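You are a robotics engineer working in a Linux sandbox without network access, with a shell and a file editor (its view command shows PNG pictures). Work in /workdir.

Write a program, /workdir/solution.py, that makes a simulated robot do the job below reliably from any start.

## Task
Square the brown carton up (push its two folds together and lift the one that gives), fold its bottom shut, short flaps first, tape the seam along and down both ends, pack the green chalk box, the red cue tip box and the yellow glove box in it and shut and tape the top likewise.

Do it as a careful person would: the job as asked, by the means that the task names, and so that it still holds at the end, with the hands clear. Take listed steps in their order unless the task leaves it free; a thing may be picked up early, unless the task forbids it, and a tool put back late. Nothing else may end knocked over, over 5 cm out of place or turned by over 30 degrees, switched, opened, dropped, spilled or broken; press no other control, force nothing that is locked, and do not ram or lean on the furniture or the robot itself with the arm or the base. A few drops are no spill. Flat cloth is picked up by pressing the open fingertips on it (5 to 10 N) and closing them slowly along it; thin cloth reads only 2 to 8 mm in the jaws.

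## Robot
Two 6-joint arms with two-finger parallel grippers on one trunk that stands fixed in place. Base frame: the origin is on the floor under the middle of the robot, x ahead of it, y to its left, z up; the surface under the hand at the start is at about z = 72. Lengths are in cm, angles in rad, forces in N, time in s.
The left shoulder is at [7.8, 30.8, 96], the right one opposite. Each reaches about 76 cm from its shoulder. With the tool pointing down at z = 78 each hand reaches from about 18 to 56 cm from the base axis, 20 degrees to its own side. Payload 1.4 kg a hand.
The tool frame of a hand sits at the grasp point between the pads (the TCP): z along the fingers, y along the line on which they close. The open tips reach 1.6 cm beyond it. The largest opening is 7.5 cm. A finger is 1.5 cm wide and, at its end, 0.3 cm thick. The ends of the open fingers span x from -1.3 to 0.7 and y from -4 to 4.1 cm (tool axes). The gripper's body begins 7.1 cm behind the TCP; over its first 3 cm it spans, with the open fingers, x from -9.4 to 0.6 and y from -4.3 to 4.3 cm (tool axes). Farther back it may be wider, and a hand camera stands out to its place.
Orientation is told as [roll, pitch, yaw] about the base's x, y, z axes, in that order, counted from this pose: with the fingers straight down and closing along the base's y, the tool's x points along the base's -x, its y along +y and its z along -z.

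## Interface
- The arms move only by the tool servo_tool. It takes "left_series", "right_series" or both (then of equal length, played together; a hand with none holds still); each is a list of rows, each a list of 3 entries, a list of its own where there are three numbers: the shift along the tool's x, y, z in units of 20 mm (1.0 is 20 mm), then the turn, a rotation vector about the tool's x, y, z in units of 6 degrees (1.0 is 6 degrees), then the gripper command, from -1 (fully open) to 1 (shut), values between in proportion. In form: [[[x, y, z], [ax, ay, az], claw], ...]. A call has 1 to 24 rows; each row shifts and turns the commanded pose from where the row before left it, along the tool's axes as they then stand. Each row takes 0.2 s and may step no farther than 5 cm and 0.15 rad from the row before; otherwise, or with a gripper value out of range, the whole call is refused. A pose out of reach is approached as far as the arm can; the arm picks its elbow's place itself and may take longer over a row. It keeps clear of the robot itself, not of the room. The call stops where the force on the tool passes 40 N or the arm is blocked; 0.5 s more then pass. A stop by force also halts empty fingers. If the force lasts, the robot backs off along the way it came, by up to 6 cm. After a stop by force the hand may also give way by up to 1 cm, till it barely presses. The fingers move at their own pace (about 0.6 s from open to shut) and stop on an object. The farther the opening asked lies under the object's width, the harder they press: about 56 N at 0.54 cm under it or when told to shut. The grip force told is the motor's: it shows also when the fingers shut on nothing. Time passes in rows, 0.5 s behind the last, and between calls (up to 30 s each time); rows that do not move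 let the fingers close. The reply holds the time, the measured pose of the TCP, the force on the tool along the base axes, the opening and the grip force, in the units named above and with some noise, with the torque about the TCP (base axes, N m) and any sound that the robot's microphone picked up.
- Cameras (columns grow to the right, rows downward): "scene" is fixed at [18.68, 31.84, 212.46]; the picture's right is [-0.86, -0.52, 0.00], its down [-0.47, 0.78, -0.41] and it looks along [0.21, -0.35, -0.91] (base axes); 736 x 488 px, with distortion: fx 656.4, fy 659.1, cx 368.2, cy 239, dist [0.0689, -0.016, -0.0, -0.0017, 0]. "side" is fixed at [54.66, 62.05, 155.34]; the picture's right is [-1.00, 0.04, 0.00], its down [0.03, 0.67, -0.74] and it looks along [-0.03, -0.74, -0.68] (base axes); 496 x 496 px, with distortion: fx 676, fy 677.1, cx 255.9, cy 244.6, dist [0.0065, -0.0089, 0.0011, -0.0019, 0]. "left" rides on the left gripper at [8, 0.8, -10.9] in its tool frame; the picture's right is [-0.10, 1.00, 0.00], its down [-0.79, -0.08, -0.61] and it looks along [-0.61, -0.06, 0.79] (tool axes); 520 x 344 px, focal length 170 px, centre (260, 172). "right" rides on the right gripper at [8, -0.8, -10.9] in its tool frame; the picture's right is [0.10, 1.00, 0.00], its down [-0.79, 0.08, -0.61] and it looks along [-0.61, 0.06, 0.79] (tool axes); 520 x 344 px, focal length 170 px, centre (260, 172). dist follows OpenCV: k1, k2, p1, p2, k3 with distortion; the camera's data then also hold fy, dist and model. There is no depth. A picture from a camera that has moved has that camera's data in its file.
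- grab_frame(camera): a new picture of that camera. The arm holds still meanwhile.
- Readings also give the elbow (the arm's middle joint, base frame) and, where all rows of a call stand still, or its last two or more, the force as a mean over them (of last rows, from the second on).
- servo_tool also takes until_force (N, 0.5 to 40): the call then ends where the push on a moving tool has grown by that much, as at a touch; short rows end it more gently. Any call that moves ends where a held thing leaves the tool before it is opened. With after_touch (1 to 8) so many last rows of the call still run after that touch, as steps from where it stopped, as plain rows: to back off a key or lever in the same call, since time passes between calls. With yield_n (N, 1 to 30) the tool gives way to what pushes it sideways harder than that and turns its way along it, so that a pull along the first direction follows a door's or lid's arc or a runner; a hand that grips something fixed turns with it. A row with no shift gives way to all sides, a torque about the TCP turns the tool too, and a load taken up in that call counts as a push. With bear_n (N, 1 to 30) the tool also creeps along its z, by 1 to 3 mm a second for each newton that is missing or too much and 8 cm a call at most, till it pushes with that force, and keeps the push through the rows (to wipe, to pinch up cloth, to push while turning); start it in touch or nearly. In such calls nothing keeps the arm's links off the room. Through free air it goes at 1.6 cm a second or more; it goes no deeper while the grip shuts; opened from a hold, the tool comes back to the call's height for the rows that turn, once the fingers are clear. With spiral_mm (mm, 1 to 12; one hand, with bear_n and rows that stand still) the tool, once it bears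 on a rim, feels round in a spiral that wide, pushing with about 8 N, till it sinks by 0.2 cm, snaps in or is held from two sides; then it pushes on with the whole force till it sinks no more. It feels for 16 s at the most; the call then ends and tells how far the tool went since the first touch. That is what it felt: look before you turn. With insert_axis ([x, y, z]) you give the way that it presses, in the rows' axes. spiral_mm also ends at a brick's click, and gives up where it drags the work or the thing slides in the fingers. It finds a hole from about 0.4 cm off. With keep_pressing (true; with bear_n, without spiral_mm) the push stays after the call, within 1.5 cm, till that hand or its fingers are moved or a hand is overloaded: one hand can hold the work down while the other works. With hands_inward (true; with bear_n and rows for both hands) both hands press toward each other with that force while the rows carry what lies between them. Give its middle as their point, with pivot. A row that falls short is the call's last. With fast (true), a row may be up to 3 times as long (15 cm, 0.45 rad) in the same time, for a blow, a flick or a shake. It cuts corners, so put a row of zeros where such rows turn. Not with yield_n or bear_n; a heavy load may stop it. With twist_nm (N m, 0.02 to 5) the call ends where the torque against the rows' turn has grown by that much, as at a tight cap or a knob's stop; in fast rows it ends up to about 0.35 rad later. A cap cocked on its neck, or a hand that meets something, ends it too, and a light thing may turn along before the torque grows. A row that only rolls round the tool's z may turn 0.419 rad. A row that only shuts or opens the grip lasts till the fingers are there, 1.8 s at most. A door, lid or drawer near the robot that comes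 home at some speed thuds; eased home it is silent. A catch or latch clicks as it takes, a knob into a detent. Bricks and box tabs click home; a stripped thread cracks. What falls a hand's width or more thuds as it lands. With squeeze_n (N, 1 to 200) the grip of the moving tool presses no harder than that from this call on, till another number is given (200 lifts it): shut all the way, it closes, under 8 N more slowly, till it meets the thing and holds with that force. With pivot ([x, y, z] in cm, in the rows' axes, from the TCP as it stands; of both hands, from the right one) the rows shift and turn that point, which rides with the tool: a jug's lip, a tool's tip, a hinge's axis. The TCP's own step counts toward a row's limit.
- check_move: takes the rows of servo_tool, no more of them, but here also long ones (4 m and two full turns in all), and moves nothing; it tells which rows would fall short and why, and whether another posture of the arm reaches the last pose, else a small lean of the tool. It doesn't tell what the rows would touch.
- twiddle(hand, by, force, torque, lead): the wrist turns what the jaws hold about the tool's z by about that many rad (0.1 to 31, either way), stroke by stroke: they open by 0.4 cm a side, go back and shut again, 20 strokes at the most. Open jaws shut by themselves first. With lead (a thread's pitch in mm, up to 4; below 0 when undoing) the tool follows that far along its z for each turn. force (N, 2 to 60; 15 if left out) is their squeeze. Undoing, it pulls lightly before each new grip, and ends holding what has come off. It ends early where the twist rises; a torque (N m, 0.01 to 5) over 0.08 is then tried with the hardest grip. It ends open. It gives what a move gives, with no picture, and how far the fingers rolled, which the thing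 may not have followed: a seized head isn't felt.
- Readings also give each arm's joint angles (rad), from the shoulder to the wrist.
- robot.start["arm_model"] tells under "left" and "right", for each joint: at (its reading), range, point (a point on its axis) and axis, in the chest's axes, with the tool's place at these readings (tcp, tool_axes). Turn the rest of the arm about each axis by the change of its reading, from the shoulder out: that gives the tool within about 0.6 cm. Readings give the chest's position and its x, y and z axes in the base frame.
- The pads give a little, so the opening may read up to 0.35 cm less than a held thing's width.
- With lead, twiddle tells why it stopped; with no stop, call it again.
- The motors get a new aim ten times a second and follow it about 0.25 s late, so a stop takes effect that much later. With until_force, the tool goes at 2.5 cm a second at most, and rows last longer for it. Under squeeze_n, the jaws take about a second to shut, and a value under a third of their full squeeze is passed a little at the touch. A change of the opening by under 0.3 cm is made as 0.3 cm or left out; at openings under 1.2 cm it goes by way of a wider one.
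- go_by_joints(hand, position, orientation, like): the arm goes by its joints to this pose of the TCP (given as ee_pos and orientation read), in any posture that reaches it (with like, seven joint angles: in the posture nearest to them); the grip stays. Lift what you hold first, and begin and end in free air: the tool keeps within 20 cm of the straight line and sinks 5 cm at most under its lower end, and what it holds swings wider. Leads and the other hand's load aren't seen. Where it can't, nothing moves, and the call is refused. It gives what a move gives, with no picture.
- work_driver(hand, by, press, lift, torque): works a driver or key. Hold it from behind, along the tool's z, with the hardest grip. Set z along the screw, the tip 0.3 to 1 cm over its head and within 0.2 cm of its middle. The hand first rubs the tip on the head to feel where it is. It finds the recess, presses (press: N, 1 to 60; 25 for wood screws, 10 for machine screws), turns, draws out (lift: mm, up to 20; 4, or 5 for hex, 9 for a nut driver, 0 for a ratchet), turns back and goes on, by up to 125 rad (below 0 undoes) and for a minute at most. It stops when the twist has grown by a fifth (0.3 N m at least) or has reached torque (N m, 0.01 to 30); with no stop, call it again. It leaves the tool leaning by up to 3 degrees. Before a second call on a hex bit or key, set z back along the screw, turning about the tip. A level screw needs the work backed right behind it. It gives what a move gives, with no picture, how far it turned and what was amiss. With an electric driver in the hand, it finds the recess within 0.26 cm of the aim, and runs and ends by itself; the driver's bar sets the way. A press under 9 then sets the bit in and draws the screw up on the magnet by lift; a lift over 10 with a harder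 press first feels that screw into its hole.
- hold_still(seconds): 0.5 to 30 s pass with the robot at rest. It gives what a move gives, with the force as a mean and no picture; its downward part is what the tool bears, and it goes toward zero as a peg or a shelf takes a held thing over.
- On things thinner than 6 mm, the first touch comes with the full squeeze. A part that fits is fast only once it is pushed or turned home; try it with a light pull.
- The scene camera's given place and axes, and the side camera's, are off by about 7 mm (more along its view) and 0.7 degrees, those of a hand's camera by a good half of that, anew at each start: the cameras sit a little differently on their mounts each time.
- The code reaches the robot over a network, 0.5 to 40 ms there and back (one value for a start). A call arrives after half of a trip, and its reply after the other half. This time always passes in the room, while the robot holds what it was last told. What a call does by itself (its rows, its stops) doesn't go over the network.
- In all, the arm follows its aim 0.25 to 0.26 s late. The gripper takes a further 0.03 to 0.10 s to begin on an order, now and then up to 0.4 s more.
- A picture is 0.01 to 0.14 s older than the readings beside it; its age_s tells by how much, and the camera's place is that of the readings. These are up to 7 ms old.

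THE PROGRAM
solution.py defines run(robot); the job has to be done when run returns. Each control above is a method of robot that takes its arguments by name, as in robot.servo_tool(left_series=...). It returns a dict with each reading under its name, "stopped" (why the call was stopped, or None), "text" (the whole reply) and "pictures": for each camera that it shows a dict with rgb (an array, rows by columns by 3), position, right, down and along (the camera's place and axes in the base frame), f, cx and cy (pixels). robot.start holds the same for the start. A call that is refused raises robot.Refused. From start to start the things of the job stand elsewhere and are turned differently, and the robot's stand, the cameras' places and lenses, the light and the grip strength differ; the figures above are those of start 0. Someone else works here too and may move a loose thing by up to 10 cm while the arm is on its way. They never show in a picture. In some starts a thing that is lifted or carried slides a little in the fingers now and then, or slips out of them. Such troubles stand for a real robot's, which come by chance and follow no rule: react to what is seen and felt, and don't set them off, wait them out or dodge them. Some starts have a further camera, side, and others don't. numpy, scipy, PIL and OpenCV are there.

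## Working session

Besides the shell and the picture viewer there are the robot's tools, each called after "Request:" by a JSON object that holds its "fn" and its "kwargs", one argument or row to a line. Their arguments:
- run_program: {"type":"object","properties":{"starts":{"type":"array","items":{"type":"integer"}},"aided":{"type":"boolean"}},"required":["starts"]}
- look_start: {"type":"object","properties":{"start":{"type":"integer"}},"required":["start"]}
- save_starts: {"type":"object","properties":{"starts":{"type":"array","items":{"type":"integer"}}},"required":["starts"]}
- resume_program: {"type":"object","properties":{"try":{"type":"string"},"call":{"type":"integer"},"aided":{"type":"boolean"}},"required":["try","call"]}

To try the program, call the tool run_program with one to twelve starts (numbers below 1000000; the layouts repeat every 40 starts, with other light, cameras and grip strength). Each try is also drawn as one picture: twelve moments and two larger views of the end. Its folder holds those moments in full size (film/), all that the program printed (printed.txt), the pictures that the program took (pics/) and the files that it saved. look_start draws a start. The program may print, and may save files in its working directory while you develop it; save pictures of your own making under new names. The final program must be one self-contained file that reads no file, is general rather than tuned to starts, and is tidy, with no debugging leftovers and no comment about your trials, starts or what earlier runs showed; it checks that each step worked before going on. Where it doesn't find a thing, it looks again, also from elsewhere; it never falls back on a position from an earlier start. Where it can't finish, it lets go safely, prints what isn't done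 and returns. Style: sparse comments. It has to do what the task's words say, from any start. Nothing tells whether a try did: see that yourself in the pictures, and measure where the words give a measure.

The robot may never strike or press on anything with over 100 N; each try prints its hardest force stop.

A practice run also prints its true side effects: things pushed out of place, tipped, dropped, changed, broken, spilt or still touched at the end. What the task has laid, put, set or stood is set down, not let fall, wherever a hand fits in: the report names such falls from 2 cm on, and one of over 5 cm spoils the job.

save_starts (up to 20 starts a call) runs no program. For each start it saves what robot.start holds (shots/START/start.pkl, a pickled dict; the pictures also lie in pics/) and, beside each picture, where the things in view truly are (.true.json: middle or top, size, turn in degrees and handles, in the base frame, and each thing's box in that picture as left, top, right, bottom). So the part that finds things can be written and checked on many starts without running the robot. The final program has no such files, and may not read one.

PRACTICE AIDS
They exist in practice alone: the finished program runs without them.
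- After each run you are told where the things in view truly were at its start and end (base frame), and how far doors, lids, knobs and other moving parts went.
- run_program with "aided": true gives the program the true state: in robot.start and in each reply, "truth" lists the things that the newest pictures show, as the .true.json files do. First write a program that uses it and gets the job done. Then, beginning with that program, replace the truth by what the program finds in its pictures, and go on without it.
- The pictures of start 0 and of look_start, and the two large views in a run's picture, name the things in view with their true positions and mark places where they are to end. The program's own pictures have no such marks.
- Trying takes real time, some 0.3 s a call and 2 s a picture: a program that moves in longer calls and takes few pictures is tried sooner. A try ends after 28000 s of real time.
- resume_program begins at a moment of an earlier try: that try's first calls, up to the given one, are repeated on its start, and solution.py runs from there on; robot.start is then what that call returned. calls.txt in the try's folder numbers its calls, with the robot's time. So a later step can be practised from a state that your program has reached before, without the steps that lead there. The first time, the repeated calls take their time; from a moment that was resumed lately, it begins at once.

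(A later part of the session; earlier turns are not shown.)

Request:
{"fn": "run_program", "kwargs": {
  "starts": [214,190,195,188,189,191,192,193,194,196,197],
  "aided": true
}}

```text
start 214: the program ran to its end; ended at 1808 s after 976 calls; force stops 0; side effects: none; picture: runs/119_start214/film.png
truly, at the start (base frame, cm): brown carton middle [37.5, -13.4, 72.2], turned -143.0 degrees; green chalk box middle [41.9, 12.6, 73.4], turned 80.0 degrees; brown carton inside top [34.8, -9.8, 79.8], turned -143.0 degrees; red cue tip box middle [59.5, -14.0, 73.5], turned -167.0 degrees; yellow glove box middle [53.7, 6.5, 73.7], turned 69.0 degrees; brown carton back wall middle [25.6, -22.4, 73.1], turned to 178.0 degrees (shut 90.0, open 0.0); brown carton back top flap middle [31.0, -29.5, 73.1], turned to 0.0 degrees (shut 90.0, open 0.0); brown carton front top flap middle [42.9, -20.4, 72.2], turned to 0.0 degrees (shut 90.0, open 0.0); brown carton left wall middle [40.3, -11.2, 72.8], turned to 2.0 degrees (shut 90.0, open 0.0); brown carton left top flap middle [45.5, -18.0, 72.8], turned to 0.0 degrees (shut 90.0, open 0.0); brown carton left bottom flap middle [35.2, -4.5, 72.8], turned to 0.0 degrees (shut 90.0, open 0.0); brown carton back bottom flap middle [20.2, -15.4, 73.1], turned to 0.0 degrees (shut 90.0, open 0.0); carton leaflet middle [43.7, -42.6, 85.3], turned -143.0 degrees; brown carton front bottom flap middle [32.2, -6.3, 72.2], turned to 0.0 degrees (shut 90.0, open 0.0); red tape gun middle [5.7, -36.5, 74.9], turned -60.0 degrees
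truly, at the end (base frame, cm): brown carton middle [31.8, -15.3, 77.2], turned 149.0 degrees; green chalk box middle [38.0, -9.2, 74.1], turned 156.0 degrees; brown carton inside top [35.7, -8.7, 72.8], turned 149.0 degrees; red cue tip box middle [36.6, -15.0, 74.3], turned 149.0 degrees; yellow glove box middle [34.0, -8.9, 77.0], turned -123.0 degrees; carton leaflet middle [44.0, -43.1, 85.3], turned -143.0 degrees; brown carton front top flap middle [33.8, -12.0, 82.3], turned to 90.2 degrees (shut 90.0, open 0.0); brown carton left top flap middle [41.8, -12.4, 81.9], turned to 89.9 degrees (shut 90.0, open 0.0); brown carton back top flap middle [37.2, -5.1, 82.3], turned to 89.5 degrees (shut 90.0, open 0.0); brown carton right top flap middle [29.2, -4.7, 81.7], turned to 92.6 degrees (shut 90.0, open 0.0); brown carton left wall middle [45.1, -14.2, 77.2], turned to 87.8 degrees (shut 90.0, open 0.0); brown carton back wall middle [39.2, -1.8, 77.2], turned to 92.2 degrees (shut 90.0, open 0.0); brown carton right wall middle [25.9, -2.9, 77.2], turned to 87.8 degrees (shut 90.0, open 0.0); red tape gun middle [9.4, -35.7, 74.9], turned -78.0 degrees; brown carton front bottom flap middle [33.8, -12.0, 72.2], turned to 90.1 degrees (shut 90.0, open 0.0); brown carton left bottom flap middle [41.8, -12.4, 72.6], turned to 89.8 degrees (shut 90.0, open 0.0)
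truly, parts that move: brown carton back wall turns from 90 (shut) to 0 (open) degrees: 178 at the start, 45 to 178 on the way, 92.2 at the end; brown carton back top flap turns from 90 (shut) to 0 (open) degrees: 0 at the start, 0 to 90.3 on the way, 89.5 at the end; brown carton front top flap turns from 90 (shut) to 0 (open) degrees: 0 at the start, -1.7 to 90.3 on the way, 90.2 at the end; brown carton left wall turns from 90 (shut) to 0 (open) degrees: 2 at the start, 2 to 135 on the way, 87.8 at the end; brown carton left top flap turns from 90 (shut) to 0 (open) degrees: 0 at the start, -0.7 to 144.1 on the way, 89.9 at the end; brown carton left bottom flap turns from 90 (shut) to 0 (open) degrees: 0 at the start, -0.7 to 152.7 on the way, 89.8 at the end; brown carton back bottom flap turns from 90 (shut) to 0 (open) degrees: 0 at the start, -4.9 to 90.4 on the way, 90 at the end; brown carton front bottom flap turns from 90 (shut) to 0 (open) degrees: 0 at the start, -4.1 to 90.4 on the way, 90.1 at the end
END t1808

start 190: the program ran to its end; ended at 1804 s after 996 calls; force stops 1, the hardest at 40 N; side effects: none; picture: runs/119_start190/film.png
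truly, at the start (base frame, cm): brown carton middle [39.9, -10.7, 72.2], turned -158.0 degrees; green chalk box middle [44.4, 15.4, 73.4], turned -116.0 degrees; brown carton inside top [38.3, -6.6, 79.8], turned -158.0 degrees; red cue tip box middle [55.1, 5.3, 73.5], turned -124.0 degrees; yellow glove box middle [61.7, -3.5, 73.7], turned -147.0 degrees; brown carton left bottom flap middle [40.1, -1.5, 72.8], turned to 0.0 degrees (shut 90.0, open 0.0); brown carton front bottom flap middle [36.7, -2.5, 72.2], turned to 0.0 degrees (shut 90.0, open 0.0); brown carton back wall middle [26.0, -16.2, 73.1], turned to 178.0 degrees (shut 90.0, open 0.0); brown carton back bottom flap middle [22.7, -8.0, 73.1], turned to 0.0 degrees (shut 90.0, open 0.0); brown carton back top flap middle [29.2, -24.5, 73.1], turned to 0.0 degrees (shut 90.0, open 0.0); brown carton right bottom flap middle [19.6, -9.6, 72.4], turned to -0.0 degrees (shut 90.0, open 0.0); brown carton left wall middle [43.2, -9.4, 72.8], turned to 2.0 degrees (shut 90.0, open 0.0); brown carton front top flap middle [43.2, -19.0, 72.2], turned to 0.0 degrees (shut 90.0, open 0.0); brown carton left top flap middle [46.3, -17.3, 72.8], turned to 0.0 degrees (shut 90.0, open 0.0); carton leaflet middle [51.0, -36.0, 85.3], turned -136.0 degrees; red tape gun middle [8.5, -38.0, 74.9], turned -43.0 degrees
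truly, at the end (base frame, cm): brown carton middle [37.6, -6.7, 77.2], turned 141.0 degrees; green chalk box middle [45.5, 1.2, 74.0], turned 144.0 degrees; brown carton inside top [42.4, -0.7, 72.8], turned 141.0 degrees; red cue tip box middle [43.3, -4.7, 74.2], turned -35.0 degrees; yellow glove box middle [41.7, -0.7, 77.1], turned -125.0 degrees; brown carton right top flap middle [36.5, 4.2, 81.9], turned to 90.0 degrees (shut 90.0, open 0.0); brown carton back top flap middle [44.4, 2.7, 82.3], turned to 89.6 degrees (shut 90.0, open 0.0); brown carton right wall middle [33.5, 6.5, 77.2], turned to 87.8 degrees (shut 90.0, open 0.0); brown carton back wall middle [46.8, 5.6, 77.2], turned to 92.2 degrees (shut 90.0, open 0.0); brown carton front top flap middle [40.0, -3.7, 82.3], turned to 90.3 degrees (shut 90.0, open 0.0); carton leaflet middle [52.3, -38.3, 85.3], turned -142.0 degrees; brown carton right bottom flap middle [36.5, 4.2, 72.6], turned to 90.0 degrees (shut 90.0, open 0.0); brown carton left top flap middle [47.8, -5.2, 81.9], turned to 90.0 degrees (shut 90.0, open 0.0); red tape gun middle [9.0, -39.4, 74.9], turned -55.0 degrees; brown carton back bottom flap middle [44.4, 2.7, 72.2], turned to 90.0 degrees (shut 90.0, open 0.0); brown carton front bottom flap middle [40.0, -3.7, 72.2], turned to 90.0 degrees (shut 90.0, open 0.0)
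truly, parts that move: brown carton left bottom flap turns from 90 (shut) to 0 (open) degrees: 0 at the start, -1 to 157.5 on the way, 89.7 at the end; brown carton front bottom flap turns from 90 (shut) to 0 (open) degrees: 0 at the start, -11.6 to 90.4 on the way, 90 at the end; brown carton back wall turns from 90 (shut) to 0 (open) degrees: 178 at the start, 45 to 178 on the way, 92.2 at the end; brown carton back bottom flap turns from 90 (shut) to 0 (open) degrees: 0 at the start, -11.6 to 90.4 on the way, 90 at the end; brown carton back top flap turns from 90 (shut) to 0 (open) degrees: 0 at the start, 0 to 90.3 on the way, 89.6 at the end; brown carton right bottom flap turns from 90 (shut) to 0 (open) degrees: -0 at the start, -0 to 156.6 on the way, 90 at the end; brown carton left wall turns from 90 (shut) to 0 (open) degrees: 2 at the start, 2 to 135 on the way, 87.8 at the end; brown carton front top flap turns from 90 (shut) to 0 (open) degrees: 0 at the start, -2.2 to 90.3 on the way, 90.3 at the end
Trouble: the fingers do not get over an end wall
Trouble: stopped in row 2 (right hand): the force on the tool passed its limit at 40 N (the readings are from after the stop); the commanded pose is now the measured one
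Trouble: stopped in row 2 (right hand): the force on the tool passed its limit at 40 N (the readings are from after the stop); the commanded pose is now the measured one
Trouble: the gun has slid in the fingers
END t1804

start 195: the program ran to its end; ended at 507 s after 259 calls; force stops 0; side effects: none; picture: runs/119_start195/film.png
truly, at the start (base frame, cm): brown carton middle [38.5, -11.7, 72.2], turned -135.0 degrees; green chalk box middle [46.5, 18.0, 73.4], turned -167.0 degrees; brown carton inside top [35.4, -8.5, 79.8], turned -135.0 degrees; red cue tip box middle [65.9, -2.3, 73.5], turned -114.0 degrees; yellow glove box middle [52.9, 3.7, 73.7], turned -156.0 degrees; brown carton left bottom flap middle [35.0, -3.2, 72.8], turned to 0.0 degrees (shut 90.0, open 0.0); brown carton back wall middle [27.9, -22.3, 73.1], turned to 178.0 degrees (shut 90.0, open 0.0); brown carton back bottom flap middle [21.7, -16.0, 73.1], turned to 0.0 degrees (shut 90.0, open 0.0); brown carton front bottom flap middle [32.3, -5.4, 72.2], turned to 0.0 degrees (shut 90.0, open 0.0); brown carton left wall middle [41.0, -9.2, 72.8], turned to 2.0 degrees (shut 90.0, open 0.0); brown carton back top flap middle [34.2, -28.5, 73.1], turned to 0.0 degrees (shut 90.0, open 0.0); brown carton front top flap middle [44.8, -17.9, 72.2], turned to 0.0 degrees (shut 90.0, open 0.0); brown carton left top flap middle [47.0, -15.2, 72.8], turned to 0.0 degrees (shut 90.0, open 0.0); red tape gun middle [9.1, -35.2, 74.9], turned -45.0 degrees; carton leaflet middle [57.2, -40.9, 85.3], turned -135.0 degrees
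truly, at the end (base frame, cm): brown carton middle [38.6, -15.4, 84.6], turned -35.0 degrees; green chalk box middle [46.5, 18.0, 73.4], turned -167.0 degrees; brown carton inside top [43.0, -9.1, 89.1], turned -35.0 degrees; red cue tip box middle [65.9, -2.3, 73.5], turned -114.0 degrees; yellow glove box middle [52.9, 3.7, 73.7], turned -156.0 degrees; brown carton front bottom flap middle [40.3, -12.9, 92.1], turned to 52.2 degrees (shut 90.0, open 0.0); brown carton right bottom flap middle [49.4, -13.4, 88.9], turned to 96.3 degrees (shut 90.0, open 0.0); red tape gun middle [9.1, -35.2, 74.9], turned -45.0 degrees; brown carton left bottom flap middle [37.2, -5.2, 88.9], turned to 95.7 degrees (shut 90.0, open 0.0); brown carton back bottom flap middle [46.2, -5.7, 92.0], turned to 52.3 degrees (shut 90.0, open 0.0); brown carton front top flap middle [38.6, -15.3, 75.8], turned to 0.8 degrees (shut 90.0, open 0.0); cracked collar middle [-3.2, -61.9, 72.9], turned -135.0 degrees; brown carton left wall middle [34.1, -2.9, 84.6], turned to 87.4 degrees (shut 90.0, open 0.0); carton leaflet middle [57.2, -40.9, 85.3], turned -135.0 degrees; brown carton back wall middle [48.0, -3.2, 84.6], turned to 92.6 degrees (shut 90.0, open 0.0); white collar middle [-10.3, -54.8, 72.9], turned -135.0 degrees
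truly, parts that move: brown carton left bottom flap turns from 90 (shut) to 0 (open) degrees: 0 at the start, -0.8 to 155.9 on the way, 95.7 at the end; brown carton back wall turns from 90 (shut) to 0 (open) degrees: 178 at the start, 45 to 178 on the way, 92.6 at the end; brown carton back bottom flap turns from 90 (shut) to 0 (open) degrees: 0 at the start, -0.8 to 90.5 on the way, 52.3 at the end; brown carton front bottom flap turns from 90 (shut) to 0 (open) degrees: 0 at the start, -2.7 to 90.4 on the way, 52.2 at the end; brown carton left wall turns from 90 (shut) to 0 (open) degrees: 2 at the start, 2 to 135 on the way, 87.4 at the end; brown carton back top flap turns from 90 (shut) to 0 (open) degrees: 0 at the start, 0 to 7.5 on the way, 1.8 at the end; brown carton front top flap turns from 90 (shut) to 0 (open) degrees: 0 at the start, 0 to 11.2 on the way, 0.8 at the end; brown carton left top flap turns from 90 (shut) to 0 (open) degrees: 0 at the start, 0 to 0 on the way, 0 at the end
CRASH taping its bottom ^^^^^^^^^^^^^^^^^^^^^^^^^^^^^^^^^^^^^^^^^^^^^^^^^^^^^^^^^^^^^^^^^^
  File "solution.py", line 2701, in dump
    def dump(s,*a): pickle.dump(a,s.f); s.f.flush()
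                    ~~~~~~~~~~~^^^^^^^
_pickle.PicklingError: Can't pickle <class '<run_path>.Sight'>: import of module '<run_path>' failed

start 188: the program ran to its end; ended at 1835 s after 990 calls; force stops 0; side effects: none; picture: runs/119_start188/film.png
truly, at the start (base frame, cm): brown carton middle [30.7, -6.8, 72.2], turned -137.0 degrees; green chalk box middle [43.7, 15.2, 73.4], turned 71.0 degrees; brown carton inside top [27.7, -3.5, 79.8], turned -137.0 degrees; red cue tip box middle [50.3, -0.6, 73.5], turned -171.0 degrees; yellow glove box middle [63.3, 4.1, 73.7], turned -8.0 degrees; brown carton left top flap middle [39.1, -10.6, 72.8], turned to 0.0 degrees (shut 90.0, open 0.0); brown carton front top flap middle [36.8, -13.3, 72.2], turned to 0.0 degrees (shut 90.0, open 0.0); brown carton left wall middle [33.3, -4.4, 72.8], turned to 2.0 degrees (shut 90.0, open 0.0); brown carton back top flap middle [25.8, -23.5, 73.1], turned to 0.0 degrees (shut 90.0, open 0.0); brown carton back wall middle [19.7, -17.0, 73.1], turned to 178.0 degrees (shut 90.0, open 0.0); brown carton left bottom flap middle [27.5, 1.8, 72.8], turned to 0.0 degrees (shut 90.0, open 0.0); carton leaflet middle [53.5, -33.5, 85.3], turned -141.0 degrees; brown carton front bottom flap middle [24.7, -0.3, 72.2], turned to 0.0 degrees (shut 90.0, open 0.0); brown carton back bottom flap middle [13.7, -10.5, 73.1], turned to 0.0 degrees (shut 90.0, open 0.0); red tape gun middle [13.8, -44.3, 74.9], turned -22.0 degrees
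truly, at the end (base frame, cm): brown carton middle [33.8, 1.0, 77.2], turned 152.0 degrees; green chalk box middle [41.4, 10.3, 74.1], turned -27.0 degrees; brown carton inside top [37.4, 7.8, 72.8], turned 152.0 degrees; red cue tip box middle [39.8, 3.8, 74.3], turned 152.0 degrees; yellow glove box middle [38.3, 6.1, 77.3], turned 72.0 degrees; brown carton front top flap middle [35.6, 4.4, 82.3], turned to 90.3 degrees (shut 90.0, open 0.0); brown carton left top flap middle [43.5, 4.4, 81.9], turned to 89.9 degrees (shut 90.0, open 0.0); brown carton front bottom flap middle [35.6, 4.4, 72.2], turned to 90.0 degrees (shut 90.0, open 0.0); brown carton left wall middle [47.0, 2.7, 77.2], turned to 87.4 degrees (shut 90.0, open 0.0); carton leaflet middle [53.5, -33.5, 85.3], turned -141.0 degrees; brown carton right top flap middle [30.7, 11.6, 81.9], turned to 90.0 degrees (shut 90.0, open 0.0); brown carton left bottom flap middle [43.5, 4.4, 72.5], turned to 89.7 degrees (shut 90.0, open 0.0); brown carton back top flap middle [38.6, 11.5, 82.3], turned to 90.2 degrees (shut 90.0, open 0.0); red tape gun middle [16.5, -43.0, 74.9], turned -51.0 degrees; brown carton right wall middle [27.2, 13.2, 77.2], turned to 87.4 degrees (shut 90.0, open 0.0); brown carton back bottom flap middle [38.6, 11.5, 72.2], turned to 90.0 degrees (shut 90.0, open 0.0)
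truly, parts that move: brown carton left top flap turns from 90 (shut) to 0 (open) degrees: 0 at the start, 0 to 144 on the way, 89.9 at the end; brown carton front top flap turns from 90 (shut) to 0 (open) degrees: 0 at the start, -0.3 to 90.3 on the way, 90.3 at the end; brown carton left wall turns from 90 (shut) to 0 (open) degrees: 2 at the start, 2 to 135 on the way, 87.4 at the end; brown carton back top flap turns from 90 (shut) to 0 (open) degrees: 0 at the start, -0.3 to 90.3 on the way, 90.2 at the end; brown carton back wall turns from 90 (shut) to 0 (open) degrees: 178 at the start, 45 to 178 on the way, 92.6 at the end; brown carton left bottom flap turns from 90 (shut) to 0 (open) degrees: 0 at the start, -1.6 to 157.4 on the way, 89.7 at the end; brown carton front bottom flap turns from 90 (shut) to 0 (open) degrees: 0 at the start, -0.4 to 90.4 on the way, 90 at the end; brown carton back bottom flap turns from 90 (shut) to 0 (open) degrees: 0 at the start, -1.1 to 90.4 on the way, 90 at the end
Trouble: it does not get there
STOPPED putting the tape gun back : it does not get there t1826

start 189: the program ran to its end; ended at 1329 s after 710 calls; force stops 0; side effects: none; picture: runs/119_start189/film.png
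truly, at the start (base frame, cm): brown carton middle [42.0, -3.3, 72.2], turned -157.0 degrees; green chalk box middle [48.5, 15.1, 73.4], turned 127.0 degrees; brown carton inside top [40.3, 0.8, 79.8], turned -157.0 degrees; red cue tip box middle [61.2, 16.1, 73.5], turned 143.0 degrees; yellow glove box middle [71.3, 3.3, 73.7], turned -97.0 degrees; brown carton back wall middle [28.2, -9.1, 73.1], turned to 178.0 degrees (shut 90.0, open 0.0); brown carton back top flap middle [31.6, -17.3, 73.1], turned to 0.0 degrees (shut 90.0, open 0.0); brown carton left bottom flap middle [42.0, 5.9, 72.8], turned to 0.0 degrees (shut 90.0, open 0.0); brown carton front bottom flap middle [38.6, 4.9, 72.2], turned to 0.0 degrees (shut 90.0, open 0.0); brown carton back bottom flap middle [24.7, -0.9, 73.1], turned to 0.0 degrees (shut 90.0, open 0.0); brown carton front top flap middle [45.4, -11.5, 72.2], turned to 0.0 degrees (shut 90.0, open 0.0); brown carton left wall middle [45.2, -2.0, 72.8], turned to 2.0 degrees (shut 90.0, open 0.0); brown carton left top flap middle [48.5, -9.8, 72.8], turned to 0.0 degrees (shut 90.0, open 0.0); red tape gun middle [20.2, -29.4, 74.9], turned -50.0 degrees; carton leaflet middle [60.7, -29.3, 85.3], turned -138.0 degrees
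truly, at the end (base frame, cm): brown carton middle [45.2, 9.2, 77.2], turned -37.0 degrees; green chalk box middle [44.7, 3.9, 74.1], turned 143.0 degrees; brown carton inside top [40.5, 3.1, 72.8], turned -37.0 degrees; red cue tip box middle [42.2, -1.8, 74.2], turned 145.0 degrees; yellow glove box middle [40.8, 3.0, 77.1], turned -130.0 degrees; brown carton left top flap middle [34.9, 7.5, 81.7], turned to 94.0 degrees (shut 90.0, open 0.0); brown carton front top flap middle [42.9, 6.2, 82.3], turned to 90.1 degrees (shut 90.0, open 0.0); brown carton left wall middle [31.8, 9.7, 77.2], turned to 87.9 degrees (shut 90.0, open 0.0); brown carton back top flap middle [38.6, -0.3, 82.3], turned to 90.3 degrees (shut 90.0, open 0.0); red tape gun middle [21.0, -29.5, 74.9], turned -51.0 degrees; brown carton right top flap middle [46.5, -1.6, 81.9], turned to 90.0 degrees (shut 90.0, open 0.0); brown carton left bottom flap middle [35.0, 7.5, 72.5], turned to 89.7 degrees (shut 90.0, open 0.0); brown carton back wall middle [36.3, -3.3, 77.2], turned to 92.1 degrees (shut 90.0, open 0.0); brown carton front bottom flap middle [42.9, 6.2, 72.2], turned to 90.0 degrees (shut 90.0, open 0.0); brown carton back bottom flap middle [38.6, -0.3, 72.2], turned to 90.0 degrees (shut 90.0, open 0.0); brown carton right wall middle [49.6, -3.8, 77.2], turned to 87.9 degrees (shut 90.0, open 0.0)
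truly, parts that move: brown carton back wall turns from 90 (shut) to 0 (open) degrees: 178 at the start, 45 to 178 on the way, 92.1 at the end; brown carton back top flap turns from 90 (shut) to 0 (open) degrees: 0 at the start, -7.1 to 90.4 on the way, 90.3 at the end; brown carton left bottom flap turns from 90 (shut) to 0 (open) degrees: 0 at the start, 0 to 152.9 on the way, 89.7 at the end; brown carton front bottom flap turns from 90 (shut) to 0 (open) degrees: 0 at the start, -1.1 to 90.4 on the way, 90 at the end; brown carton back bottom flap turns from 90 (shut) to 0 (open) degrees: 0 at the start, -2.4 to 90.3 on the way, 90 at the end; brown carton front top flap turns from 90 (shut) to 0 (open) degrees: 0 at the start, -0.3 to 90.3 on the way, 90.1 at the end; brown carton left wall turns from 90 (shut) to 0 (open) degrees: 2 at the start, 2 to 135 on the way, 87.9 at the end; brown carton left top flap turns from 90 (shut) to 0 (open) degrees: 0 at the start, -2 to 157.5 on the way, 94 at the end
Trouble: a flap does not go down
END t1329

start 191: the program ran to its end; ended at 495 s after 247 calls; force stops 0; side effects: none; picture: runs/119_start191/film.png
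truly, at the start (base frame, cm): brown carton middle [34.1, -11.4, 72.2], turned -141.0 degrees; green chalk box middle [43.1, 11.7, 73.4], turned -62.0 degrees; brown carton inside top [31.3, -7.9, 79.8], turned -141.0 degrees; red cue tip box middle [53.3, 2.3, 73.5], turned -23.0 degrees; yellow glove box middle [61.8, -6.3, 73.7], turned 73.0 degrees; brown carton front top flap middle [39.7, -18.3, 72.2], turned to 0.0 degrees (shut 90.0, open 0.0); brown carton left top flap middle [42.2, -15.8, 72.8], turned to 0.0 degrees (shut 90.0, open 0.0); brown carton left wall middle [36.9, -9.2, 72.8], turned to 2.0 degrees (shut 90.0, open 0.0); brown carton back top flap middle [28.0, -27.7, 73.1], turned to 0.0 degrees (shut 90.0, open 0.0); brown carton back wall middle [22.4, -20.7, 73.1], turned to 178.0 degrees (shut 90.0, open 0.0); brown carton left bottom flap middle [31.6, -2.5, 72.8], turned to 0.0 degrees (shut 90.0, open 0.0); brown carton front bottom flap middle [28.6, -4.4, 72.2], turned to 0.0 degrees (shut 90.0, open 0.0); brown carton back bottom flap middle [16.9, -13.8, 73.1], turned to 0.0 degrees (shut 90.0, open 0.0); carton leaflet middle [60.6, -38.9, 85.3], turned -143.0 degrees; red tape gun middle [13.4, -37.9, 74.9], turned -60.0 degrees
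truly, at the end (base frame, cm): brown carton middle [35.4, -9.9, 84.6], turned -45.0 degrees; green chalk box middle [43.1, 11.7, 73.4], turned -62.0 degrees; brown carton inside top [40.8, -4.5, 89.1], turned -45.0 degrees; red cue tip box middle [53.3, 2.3, 73.5], turned -23.0 degrees; yellow glove box middle [61.8, -6.3, 73.7], turned 73.0 degrees; brown carton left bottom flap middle [35.7, 0.4, 89.1], turned to 94.0 degrees (shut 90.0, open 0.0); brown carton left wall middle [33.2, 3.2, 84.6], turned to 87.4 degrees (shut 90.0, open 0.0); brown carton front bottom flap middle [37.5, -7.8, 92.0], turned to 52.4 degrees (shut 90.0, open 0.0); brown carton left top flap middle [33.2, 3.2, 76.2], turned to 0.1 degrees (shut 90.0, open 0.0); brown carton front top flap middle [35.4, -9.9, 75.8], turned to 1.0 degrees (shut 90.0, open 0.0); red tape gun middle [24.3, -40.1, 74.9], turned -6.0 degrees; brown carton back bottom flap middle [44.6, -1.7, 92.0], turned to 52.3 degrees (shut 90.0, open 0.0); brown carton right bottom flap middle [46.4, -9.9, 89.0], turned to 94.1 degrees (shut 90.0, open 0.0); brown carton back wall middle [46.7, 0.5, 84.6], turned to 92.6 degrees (shut 90.0, open 0.0); brown carton back top flap middle [46.6, 0.4, 75.8], turned to 2.0 degrees (shut 90.0, open 0.0); brown carton right top flap middle [48.9, -12.7, 76.2], turned to 0.0 degrees (shut 90.0, open 0.0)
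truly, parts that move: brown carton front top flap turns from 90 (shut) to 0 (open) degrees: 0 at the start, -3.2 to 11.3 on the way, 1 at the end; brown carton left top flap turns from 90 (shut) to 0 (open) degrees: 0 at the start, 0 to 0.1 on the way, 0.1 at the end; brown carton left wall turns from 90 (shut) to 0 (open) degrees: 2 at the start, 2 to 135 on the way, 87.4 at the end; brown carton back top flap turns from 90 (shut) to 0 (open) degrees: 0 at the start, 0 to 8.7 on the way, 2 at the end; brown carton back wall turns from 90 (shut) to 0 (open) degrees: 178 at the start, 45 to 178 on the way, 92.6 at the end; brown carton left bottom flap turns from 90 (shut) to 0 (open) degrees: 0 at the start, -0.3 to 157.1 on the way, 94 at the end; brown carton front bottom flap turns from 90 (shut) to 0 (open) degrees: 0 at the start, 0 to 90.4 on the way, 52.4 at the end; brown carton back bottom flap turns from 90 (shut) to 0 (open) degrees: 0 at the start, 0 to 90.4 on the way, 52.3 at the end
CRASH taping its bottom ^^^^^^^^^^^^^^^^^^^^^^^^^^^^^^^^^^^^^^^^^^^^^^^^^^^^^^^^^^^^^^^^^^
  File "solution.py", line 2701, in dump
    def dump(s,*a): pickle.dump(a,s.f); s.f.flush()
                    ~~~~~~~~~~~^^^^^^^
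_pickle.PicklingError: Can't pickle <class '<run_path>.Sight'>: import of module '<run_path>' failed

start 192: the program ran to its end; ended at 1169 s after 634 calls; force stops 0; side effects: prize chalk on the floor; picture: runs/119_start192/film.png
truly, at the start (base frame, cm): brown carton middle [42.2, -7.9, 72.2], turned -127.0 degrees; green chalk box middle [51.8, 16.5, 73.4], turned 35.0 degrees; brown carton inside top [38.6, -5.3, 79.8], turned -127.0 degrees; red cue tip box middle [63.4, 7.8, 73.5], turned 98.0 degrees; yellow glove box middle [69.5, -6.6, 73.7], turned 60.0 degrees; brown carton left bottom flap middle [37.5, 0.0, 72.8], turned to 0.0 degrees (shut 90.0, open 0.0); brown carton back bottom flap middle [26.1, -14.7, 73.1], turned to 0.0 degrees (shut 90.0, open 0.0); brown carton back wall middle [33.2, -20.0, 73.1], turned to 178.0 degrees (shut 90.0, open 0.0); brown carton front bottom flap middle [35.0, -2.6, 72.2], turned to 0.0 degrees (shut 90.0, open 0.0); brown carton back top flap middle [40.3, -25.3, 73.1], turned to 0.0 degrees (shut 90.0, open 0.0); brown carton left wall middle [44.3, -5.1, 72.8], turned to 2.0 degrees (shut 90.0, open 0.0); brown carton front top flap middle [49.3, -13.2, 72.2], turned to 0.0 degrees (shut 90.0, open 0.0); brown carton left top flap middle [51.1, -10.2, 72.8], turned to 0.0 degrees (shut 90.0, open 0.0); red tape gun middle [18.2, -37.6, 74.9], turned -69.0 degrees
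truly, at the end (base frame, cm): brown carton middle [21.3, 18.4, 5.2], turned -70.0 degrees; green chalk box middle [31.1, 25.2, 2.1], turned 113.0 degrees; brown carton inside top [28.5, 21.1, 9.7], turned -70.0 degrees; red cue tip box middle [30.0, 24.2, 5.4], turned -113.0 degrees; yellow glove box middle [24.6, 21.9, 2.4], turned -81.0 degrees; red tape gun middle [31.7, -38.9, 74.9], turned -67.0 degrees
truly, parts that move: brown carton left bottom flap turns from 90 (shut) to 0 (open) degrees: 0 at the start, -2.5 to 157.2 on the way, 89.7 at the end; brown carton back bottom flap turns from 90 (shut) to 0 (open) degrees: 0 at the start, -0.6 to 90.5 on the way, 90 at the end; brown carton back wall turns from 90 (shut) to 0 (open) degrees: 178 at the start, 45 to 178 on the way, 92.2 at the end; brown carton front bottom flap turns from 90 (shut) to 0 (open) degrees: 0 at the start, 0 to 90.4 on the way, 90 at the end; brown carton back top flap turns from 90 (shut) to 0 (open) degrees: 0 at the start, 0 to 90.3 on the way, 90.2 at the end; brown carton left wall turns from 90 (shut) to 0 (open) degrees: 2 at the start, 2 to 135 on the way, 87.8 at the end; brown carton front top flap turns from 90 (shut) to 0 (open) degrees: 0 at the start, -2.3 to 90.3 on the way, 90.3 at the end; brown carton left top flap turns from 90 (shut) to 0 (open) degrees: 0 at the start, 0 to 144.1 on the way, 90 at the end
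CRASH taping its top ^^^^^^^^^^^^^^^^^^^^^^^^^^^^^^^^^^^^^^^^^^^^^^^^^^^^^^^^^^^^^^^^^^
  File "solution.py", line 2701, in dump
    def dump(s,*a): pickle.dump(a,s.f); s.f.flush()
                    ~~~~~~~~~~~^^^^^^^
_pickle.PicklingError: Can't pickle <class '<run_path>.Sight'>: import of module '<run_path>' failed

start 193: the program ran to its end; ended at 1379 s after 734 calls; force stops 0; side effects: prize chalk on the floor; picture: runs/119_start193/film.png
truly, at the start (base frame, cm): brown carton middle [39.3, -13.5, 72.2], turned -143.0 degrees; green chalk box middle [47.2, 11.3, 73.4], turned 172.0 degrees; brown carton inside top [36.7, -9.9, 79.8], turned -143.0 degrees; red cue tip box middle [53.0, 0.1, 73.5], turned -112.0 degrees; yellow glove box middle [72.0, -15.2, 73.7], turned 66.0 degrees; brown carton back wall middle [27.3, -22.4, 73.1], turned to 178.0 degrees (shut 90.0, open 0.0); brown carton left bottom flap middle [37.1, -4.6, 72.8], turned to 0.0 degrees (shut 90.0, open 0.0); brown carton back top flap middle [32.6, -29.5, 73.1], turned to 0.0 degrees (shut 90.0, open 0.0); brown carton left wall middle [42.2, -11.4, 72.8], turned to 2.0 degrees (shut 90.0, open 0.0); brown carton front bottom flap middle [34.0, -6.3, 72.2], turned to 0.0 degrees (shut 90.0, open 0.0); brown carton front top flap middle [44.7, -20.6, 72.2], turned to 0.0 degrees (shut 90.0, open 0.0); brown carton left top flap middle [47.2, -18.2, 72.8], turned to 0.0 degrees (shut 90.0, open 0.0); brown carton back bottom flap middle [22.0, -15.3, 73.1], turned to 0.0 degrees (shut 90.0, open 0.0); red tape gun middle [17.2, -38.7, 74.9], turned -43.0 degrees; carton leaflet middle [51.3, -49.7, 85.3], turned -147.0 degrees
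truly, at the end (base frame, cm): brown carton middle [25.3, 20.8, 5.3], turned -69.0 degrees; green chalk box middle [36.2, 27.2, 2.1], turned -69.0 degrees; brown carton inside top [32.5, 23.5, 9.7], turned -69.0 degrees; red cue tip box middle [30.7, 23.7, 5.5], turned 97.0 degrees; yellow glove box middle [28.4, 26.8, 2.5], turned -70.0 degrees; red tape gun middle [29.3, -42.3, 74.9], turned -84.0 degrees
truly, parts that move: brown carton back wall turns from 90 (shut) to 0 (open) degrees: 178 at the start, 45 to 178 on the way, 92.2 at the end; brown carton left bottom flap turns from 90 (shut) to 0 (open) degrees: 0 at the start, -1.8 to 158.4 on the way, 89.7 at the end; brown carton back top flap turns from 90 (shut) to 0 (open) degrees: 0 at the start, 0 to 90.3 on the way, 90.3 at the end; brown carton left wall turns from 90 (shut) to 0 (open) degrees: 2 at the start, 2 to 135 on the way, 87.8 at the end; brown carton front bottom flap turns from 90 (shut) to 0 (open) degrees: 0 at the start, 0 to 90.4 on the way, 90 at the end; brown carton front top flap turns from 90 (shut) to 0 (open) degrees: 0 at the start, -1.1 to 90.3 on the way, 90.3 at the end; brown carton left top flap turns from 90 (shut) to 0 (open) degrees: 0 at the start, 0 to 144.1 on the way, 90 at the end; brown carton back bottom flap turns from 90 (shut) to 0 (open) degrees: 0 at the start, -1.1 to 90.5 on the way, 90 at the end
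CRASH taping its top ^^^^^^^^^^^^^^^^^^^^^^^^^^^^^^^^^^^^^^^^^^^^^^^^^^^^^^^^^^^^^^^^^^
  File "solution.py", line 2701, in dump
    def dump(s,*a): pickle.dump(a,s.f); s.f.flush()
                    ~~~~~~~~~~~^^^^^^^
_pickle.PicklingError: Can't pickle <class '<run_path>.Sight'>: import of module '<run_path>' failed

start 194: the program ran to its end; ended at 1402 s after 734 calls; force stops 0; side effects: none; picture: runs/119_start194/film.png
truly, at the start (base frame, cm): brown carton middle [40.1, -26.9, 72.2], turned -153.0 degrees; green chalk box middle [47.8, -0.5, 73.4], turned 106.0 degrees; brown carton inside top [38.1, -22.9, 79.8], turned -153.0 degrees; red cue tip box middle [57.8, -12.2, 73.5], turned -124.0 degrees; yellow glove box middle [67.6, -18.3, 73.7], turned 138.0 degrees; brown carton back top flap middle [30.7, -41.5, 73.1], turned to 0.0 degrees (shut 90.0, open 0.0); brown carton back wall middle [26.7, -33.6, 73.1], turned to 178.0 degrees (shut 90.0, open 0.0); brown carton back bottom flap middle [22.7, -25.6, 73.1], turned to 0.0 degrees (shut 90.0, open 0.0); brown carton front top flap middle [44.1, -34.8, 72.2], turned to 0.0 degrees (shut 90.0, open 0.0); red tape gun middle [25.3, -54.6, 74.9], turned -33.0 degrees; brown carton left top flap middle [47.1, -32.9, 72.8], turned to 0.0 degrees (shut 90.0, open 0.0); brown carton left wall middle [43.3, -25.3, 72.8], turned to 2.0 degrees (shut 90.0, open 0.0); brown carton front bottom flap middle [36.2, -18.9, 72.2], turned to 0.0 degrees (shut 90.0, open 0.0); brown carton left bottom flap middle [39.5, -17.7, 72.8], turned to 0.0 degrees (shut 90.0, open 0.0); carton leaflet middle [67.1, -46.9, 85.3], turned -136.0 degrees
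truly, at the end (base frame, cm): brown carton middle [47.2, -6.4, 77.2], turned -46.0 degrees; green chalk box middle [46.8, -12.2, 74.1], turned 132.0 degrees; brown carton inside top [41.6, -11.7, 72.8], turned -46.0 degrees; red cue tip box middle [42.4, -17.0, 74.2], turned -46.0 degrees; yellow glove box middle [41.9, -11.9, 77.1], turned -135.0 degrees; brown carton back top flap middle [39.2, -14.7, 82.3], turned to 90.3 degrees (shut 90.0, open 0.0); brown carton right top flap middle [46.8, -17.3, 81.9], turned to 90.0 degrees (shut 90.0, open 0.0); brown carton back wall middle [36.5, -17.4, 77.2], turned to 92.1 degrees (shut 90.0, open 0.0); brown carton front top flap middle [44.4, -9.0, 82.3], turned to 90.3 degrees (shut 90.0, open 0.0); brown carton left top flap middle [36.8, -6.5, 81.8], turned to 91.3 degrees (shut 90.0, open 0.0); brown carton right wall middle [49.6, -19.9, 77.2], turned to 87.9 degrees (shut 90.0, open 0.0); brown carton left wall middle [34.1, -3.8, 77.2], turned to 87.9 degrees (shut 90.0, open 0.0); brown carton back bottom flap middle [39.2, -14.7, 72.2], turned to 90.0 degrees (shut 90.0, open 0.0); red tape gun middle [26.2, -53.5, 74.9], turned -47.0 degrees; brown carton left bottom flap middle [36.8, -6.5, 72.5], turned to 89.7 degrees (shut 90.0, open 0.0); brown carton front bottom flap middle [44.4, -9.0, 72.2], turned to 90.0 degrees (shut 90.0, open 0.0)
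truly, parts that move: brown carton back top flap turns from 90 (shut) to 0 (open) degrees: 0 at the start, -0.5 to 90.3 on the way, 90.3 at the end; brown carton back wall turns from 90 (shut) to 0 (open) degrees: 178 at the start, 45 to 178 on the way, 92.1 at the end; brown carton back bottom flap turns from 90 (shut) to 0 (open) degrees: 0 at the start, -3.3 to 90.3 on the way, 90 at the end; brown carton front top flap turns from 90 (shut) to 0 (open) degrees: 0 at the start, 0 to 90.3 on the way, 90.3 at the end; brown carton left top flap turns from 90 (shut) to 0 (open) degrees: 0 at the start, -1.8 to 154.7 on the way, 91.3 at the end; brown carton left wall turns from 90 (shut) to 0 (open) degrees: 2 at the start, 2 to 135 on the way, 87.9 at the end; brown carton front bottom flap turns from 90 (shut) to 0 (open) degrees: 0 at the start, -0.9 to 90.3 on the way, 90 at the end; brown carton left bottom flap turns from 90 (shut) to 0 (open) degrees: 0 at the start, 0 to 150 on the way, 89.7 at the end
END t1402

start 196: the program ran to its end; ended at 1676 s after 884 calls; force stops 0; side effects: none; picture: runs/119_start196/film.png
truly, at the start (base frame, cm): brown carton middle [39.8, -19.3, 72.2], turned -144.0 degrees; green chalk box middle [48.5, 2.5, 73.4], turned 143.0 degrees; brown carton inside top [37.2, -15.7, 79.8], turned -144.0 degrees; red cue tip box middle [59.4, -10.9, 73.5], turned 78.0 degrees; yellow glove box middle [70.9, -17.2, 73.7], turned -11.0 degrees; brown carton back top flap middle [33.0, -35.3, 73.1], turned to 0.0 degrees (shut 90.0, open 0.0); brown carton back wall middle [27.8, -28.2, 73.1], turned to 178.0 degrees (shut 90.0, open 0.0); brown carton front top flap middle [45.1, -26.4, 72.2],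 turned to 0.0 degrees (shut 90.0, open 0.0); brown carton left top flap middle [47.7, -24.0, 72.8], turned to 0.0 degrees (shut 90.0, open 0.0); brown carton left wall middle [42.7, -17.2, 72.8], turned to 2.0 degrees (shut 90.0, open 0.0); brown carton back bottom flap middle [22.5, -21.0, 73.1], turned to 0.0 degrees (shut 90.0, open 0.0); brown carton front bottom flap middle [34.6, -12.1, 72.2], turned to 0.0 degrees (shut 90.0, open 0.0); brown carton left bottom flap middle [37.6, -10.3, 72.8], turned to 0.0 degrees (shut 90.0, open 0.0); red tape gun middle [19.8, -50.8, 74.9], turned -60.0 degrees; carton leaflet middle [56.7, -56.7, 85.3], turned -142.0 degrees
truly, at the end (base frame, cm): brown carton middle [48.4, -0.9, 77.2], turned -26.0 degrees; green chalk box middle [48.9, -6.1, 74.0], turned 160.0 degrees; brown carton inside top [45.1, -7.8, 72.8], turned -26.0 degrees; red cue tip box middle [48.4, -12.7, 74.3], turned -25.0 degrees; yellow glove box middle [45.5, -7.7, 77.1], turned 66.0 degrees; brown carton back top flap middle [43.9, -11.6, 82.3], turned to 90.3 degrees (shut 90.0, open 0.0); brown carton back wall middle [42.2, -15.0, 77.2], turned to 92.0 degrees (shut 90.0, open 0.0); brown carton left top flap middle [38.7, -4.7, 81.7], turned to 93.2 degrees (shut 90.0, open 0.0); brown carton front top flap middle [46.8, -4.4, 82.3], turned to 90.2 degrees (shut 90.0, open 0.0); brown carton left wall middle [35.2, -3.1, 77.2], turned to 88.0 degrees (shut 90.0, open 0.0); brown carton right top flap middle [51.9, -11.3, 81.9], turned to 90.0 degrees (shut 90.0, open 0.0); red tape gun middle [20.2, -50.5, 74.9], turned -63.0 degrees; brown carton back bottom flap middle [43.9, -11.6, 72.2], turned to 90.0 degrees (shut 90.0, open 0.0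); brown carton right wall middle [55.4, -12.8, 77.2], turned to 88.0 degrees (shut 90.0, open 0.0); brown carton left bottom flap middle [38.7, -4.7, 72.5], turned to 89.7 degrees (shut 90.0, open 0.0); brown carton front bottom flap middle [46.8, -4.4, 72.2], turned to 90.0 degrees (shut 90.0, open 0.0)
truly, parts that move: brown carton back top flap turns from 90 (shut) to 0 (open) degrees: 0 at the start, -6.5 to 90.3 on the way, 90.3 at the end; brown carton back wall turns from 90 (shut) to 0 (open) degrees: 178 at the start, 45 to 178 on the way, 92 at the end; brown carton front top flap turns from 90 (shut) to 0 (open) degrees: 0 at the start, -0.8 to 90.3 on the way, 90.2 at the end; brown carton left top flap turns from 90 (shut) to 0 (open) degrees: 0 at the start, -1.5 to 156.6 on the way, 93.2 at the end; brown carton left wall turns from 90 (shut) to 0 (open) degrees: 2 at the start, 2 to 135 on the way, 88 at the end; brown carton back bottom flap turns from 90 (shut) to 0 (open) degrees: 0 at the start, -3.4 to 90.4 on the way, 90 at the end; brown carton front bottom flap turns from 90 (shut) to 0 (open) degrees: 0 at the start, -1.1 to 90.3 on the way, 90 at the end; brown carton left bottom flap turns from 90 (shut) to 0 (open) degrees: 0 at the start, 0 to 151.7 on the way, 89.7 at the end
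Trouble: stopped in row 7 (right hand): the held thing left the tool; the commanded pose is now the measured one
END t1676

start 197: the program ran to its end; ended at 1411 s after 767 calls; force stops 1, the hardest at 40 N; side effects: none; picture: runs/119_start197/film.png
truly, at the start (base frame, cm): brown carton middle [45.4, -3.1, 72.2], turned -119.0 degrees; green chalk box middle [51.0, 24.0, 73.4], turned -164.0 degrees; brown carton inside top [41.5, -1.0, 79.8], turned -119.0 degrees; red cue tip box middle [60.1, 17.5, 73.5], turned -132.0 degrees; yellow glove box middle [69.3, 3.4, 73.7], turned 151.0 degrees; brown carton back bottom flap middle [30.4, -12.0, 73.1], turned to 0.0 degrees (shut 90.0, open 0.0); brown carton back wall middle [38.2, -16.3, 73.1], turned to 178.0 degrees (shut 90.0, open 0.0); brown carton left bottom flap middle [39.7, 4.0, 72.8], turned to 0.0 degrees (shut 90.0, open 0.0); brown carton front bottom flap middle [37.7, 1.1, 72.2], turned to 0.0 degrees (shut 90.0, open 0.0); brown carton back top flap middle [46.0, -20.6, 73.1], turned to 0.0 degrees (shut 90.0, open 0.0); brown carton left wall middle [47.1, -0.1, 72.8], turned to 2.0 degrees (shut 90.0, open 0.0); red tape gun middle [19.0, -29.0, 74.9], turned -33.0 degrees; brown carton front top flap middle [53.2, -7.4, 72.2], turned to 0.0 degrees (shut 90.0, open 0.0); brown carton left top flap middle [54.6, -4.2, 72.8], turned to 0.0 degrees (shut 90.0, open 0.0); carton leaflet middle [69.4, -28.1, 85.3], turned -129.0 degrees
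truly, at the end (base frame, cm): brown carton middle [36.6, -11.6, 77.2], turned 138.0 degrees; green chalk box middle [45.8, -4.9, 74.1], turned 144.0 degrees; brown carton inside top [41.8, -6.0, 72.8], turned 138.0 degrees; red cue tip box middle [42.2, -9.7, 74.2], turned 141.0 degrees; yellow glove box middle [40.9, -5.8, 77.1], turned 48.0 degrees; brown carton right top flap middle [36.2, -0.7, 81.8], turned to 91.7 degrees (shut 90.0, open 0.0); red tape gun middle [19.5, -29.1, 74.9], turned -35.0 degrees; brown carton front top flap middle [39.1, -8.8, 82.3], turned to 90.3 degrees (shut 90.0, open 0.0); brown carton back top flap middle [44.0, -2.7, 82.3], turned to 89.7 degrees (shut 90.0, open 0.0); brown carton right wall middle [33.3, 1.8, 77.2], turned to 87.8 degrees (shut 90.0, open 0.0); brown carton left top flap middle [46.9, -10.8, 81.9], turned to 90.0 degrees (shut 90.0, open 0.0); brown carton back wall middle [46.5, 0.1, 77.2], turned to 92.2 degrees (shut 90.0, open 0.0); brown carton left wall middle [49.8, -13.3, 77.2], turned to 87.8 degrees (shut 90.0, open 0.0); brown carton front bottom flap middle [39.1, -8.8, 72.2], turned to 90.0 degrees (shut 90.0, open 0.0); brown carton back bottom flap middle [44.0, -2.7, 72.2], turned to 90.0 degrees (shut 90.0, open 0.0); brown carton left bottom flap middle [46.9, -10.8, 72.5], turned to 89.7 degrees (shut 90.0, open 0.0)
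truly, parts that move: brown carton back bottom flap turns from 90 (shut) to 0 (open) degrees: 0 at the start, -0.9 to 90.5 on the way, 90 at the end; brown carton back wall turns from 90 (shut) to 0 (open) degrees: 178 at the start, 45 to 178 on the way, 92.2 at the end; brown carton left bottom flap turns from 90 (shut) to 0 (open) degrees: 0 at the start, -2 to 155.9 on the way, 89.7 at the end; brown carton front bottom flap turns from 90 (shut) to 0 (open) degrees: 0 at the start, 0 to 90.4 on the way, 90 at the end; brown carton back top flap turns from 90 (shut) to 0 (open) degrees: 0 at the start, 0 to 90.3 on the way, 89.7 at the end; brown carton left wall turns from 90 (shut) to 0 (open) degrees: 2 at the start, 2 to 135 on the way, 87.8 at the end; brown carton front top flap turns from 90 (shut) to 0 (open) degrees: 0 at the start, -1.6 to 90.3 on the way, 90.3 at the end; brown carton left top flap turns from 90 (shut) to 0 (open) degrees: 0 at the start, -0.2 to 144.2 on the way, 90 at the end
Trouble: stopped in row 12 (left hand): the force on the tool passed its limit at 40 N (the readings are from after the stop); the commanded pose is now the measured one
Trouble: stopped in row 5 (left hand): the held thing left the tool; the commanded pose is now the measured one
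END t1411
```

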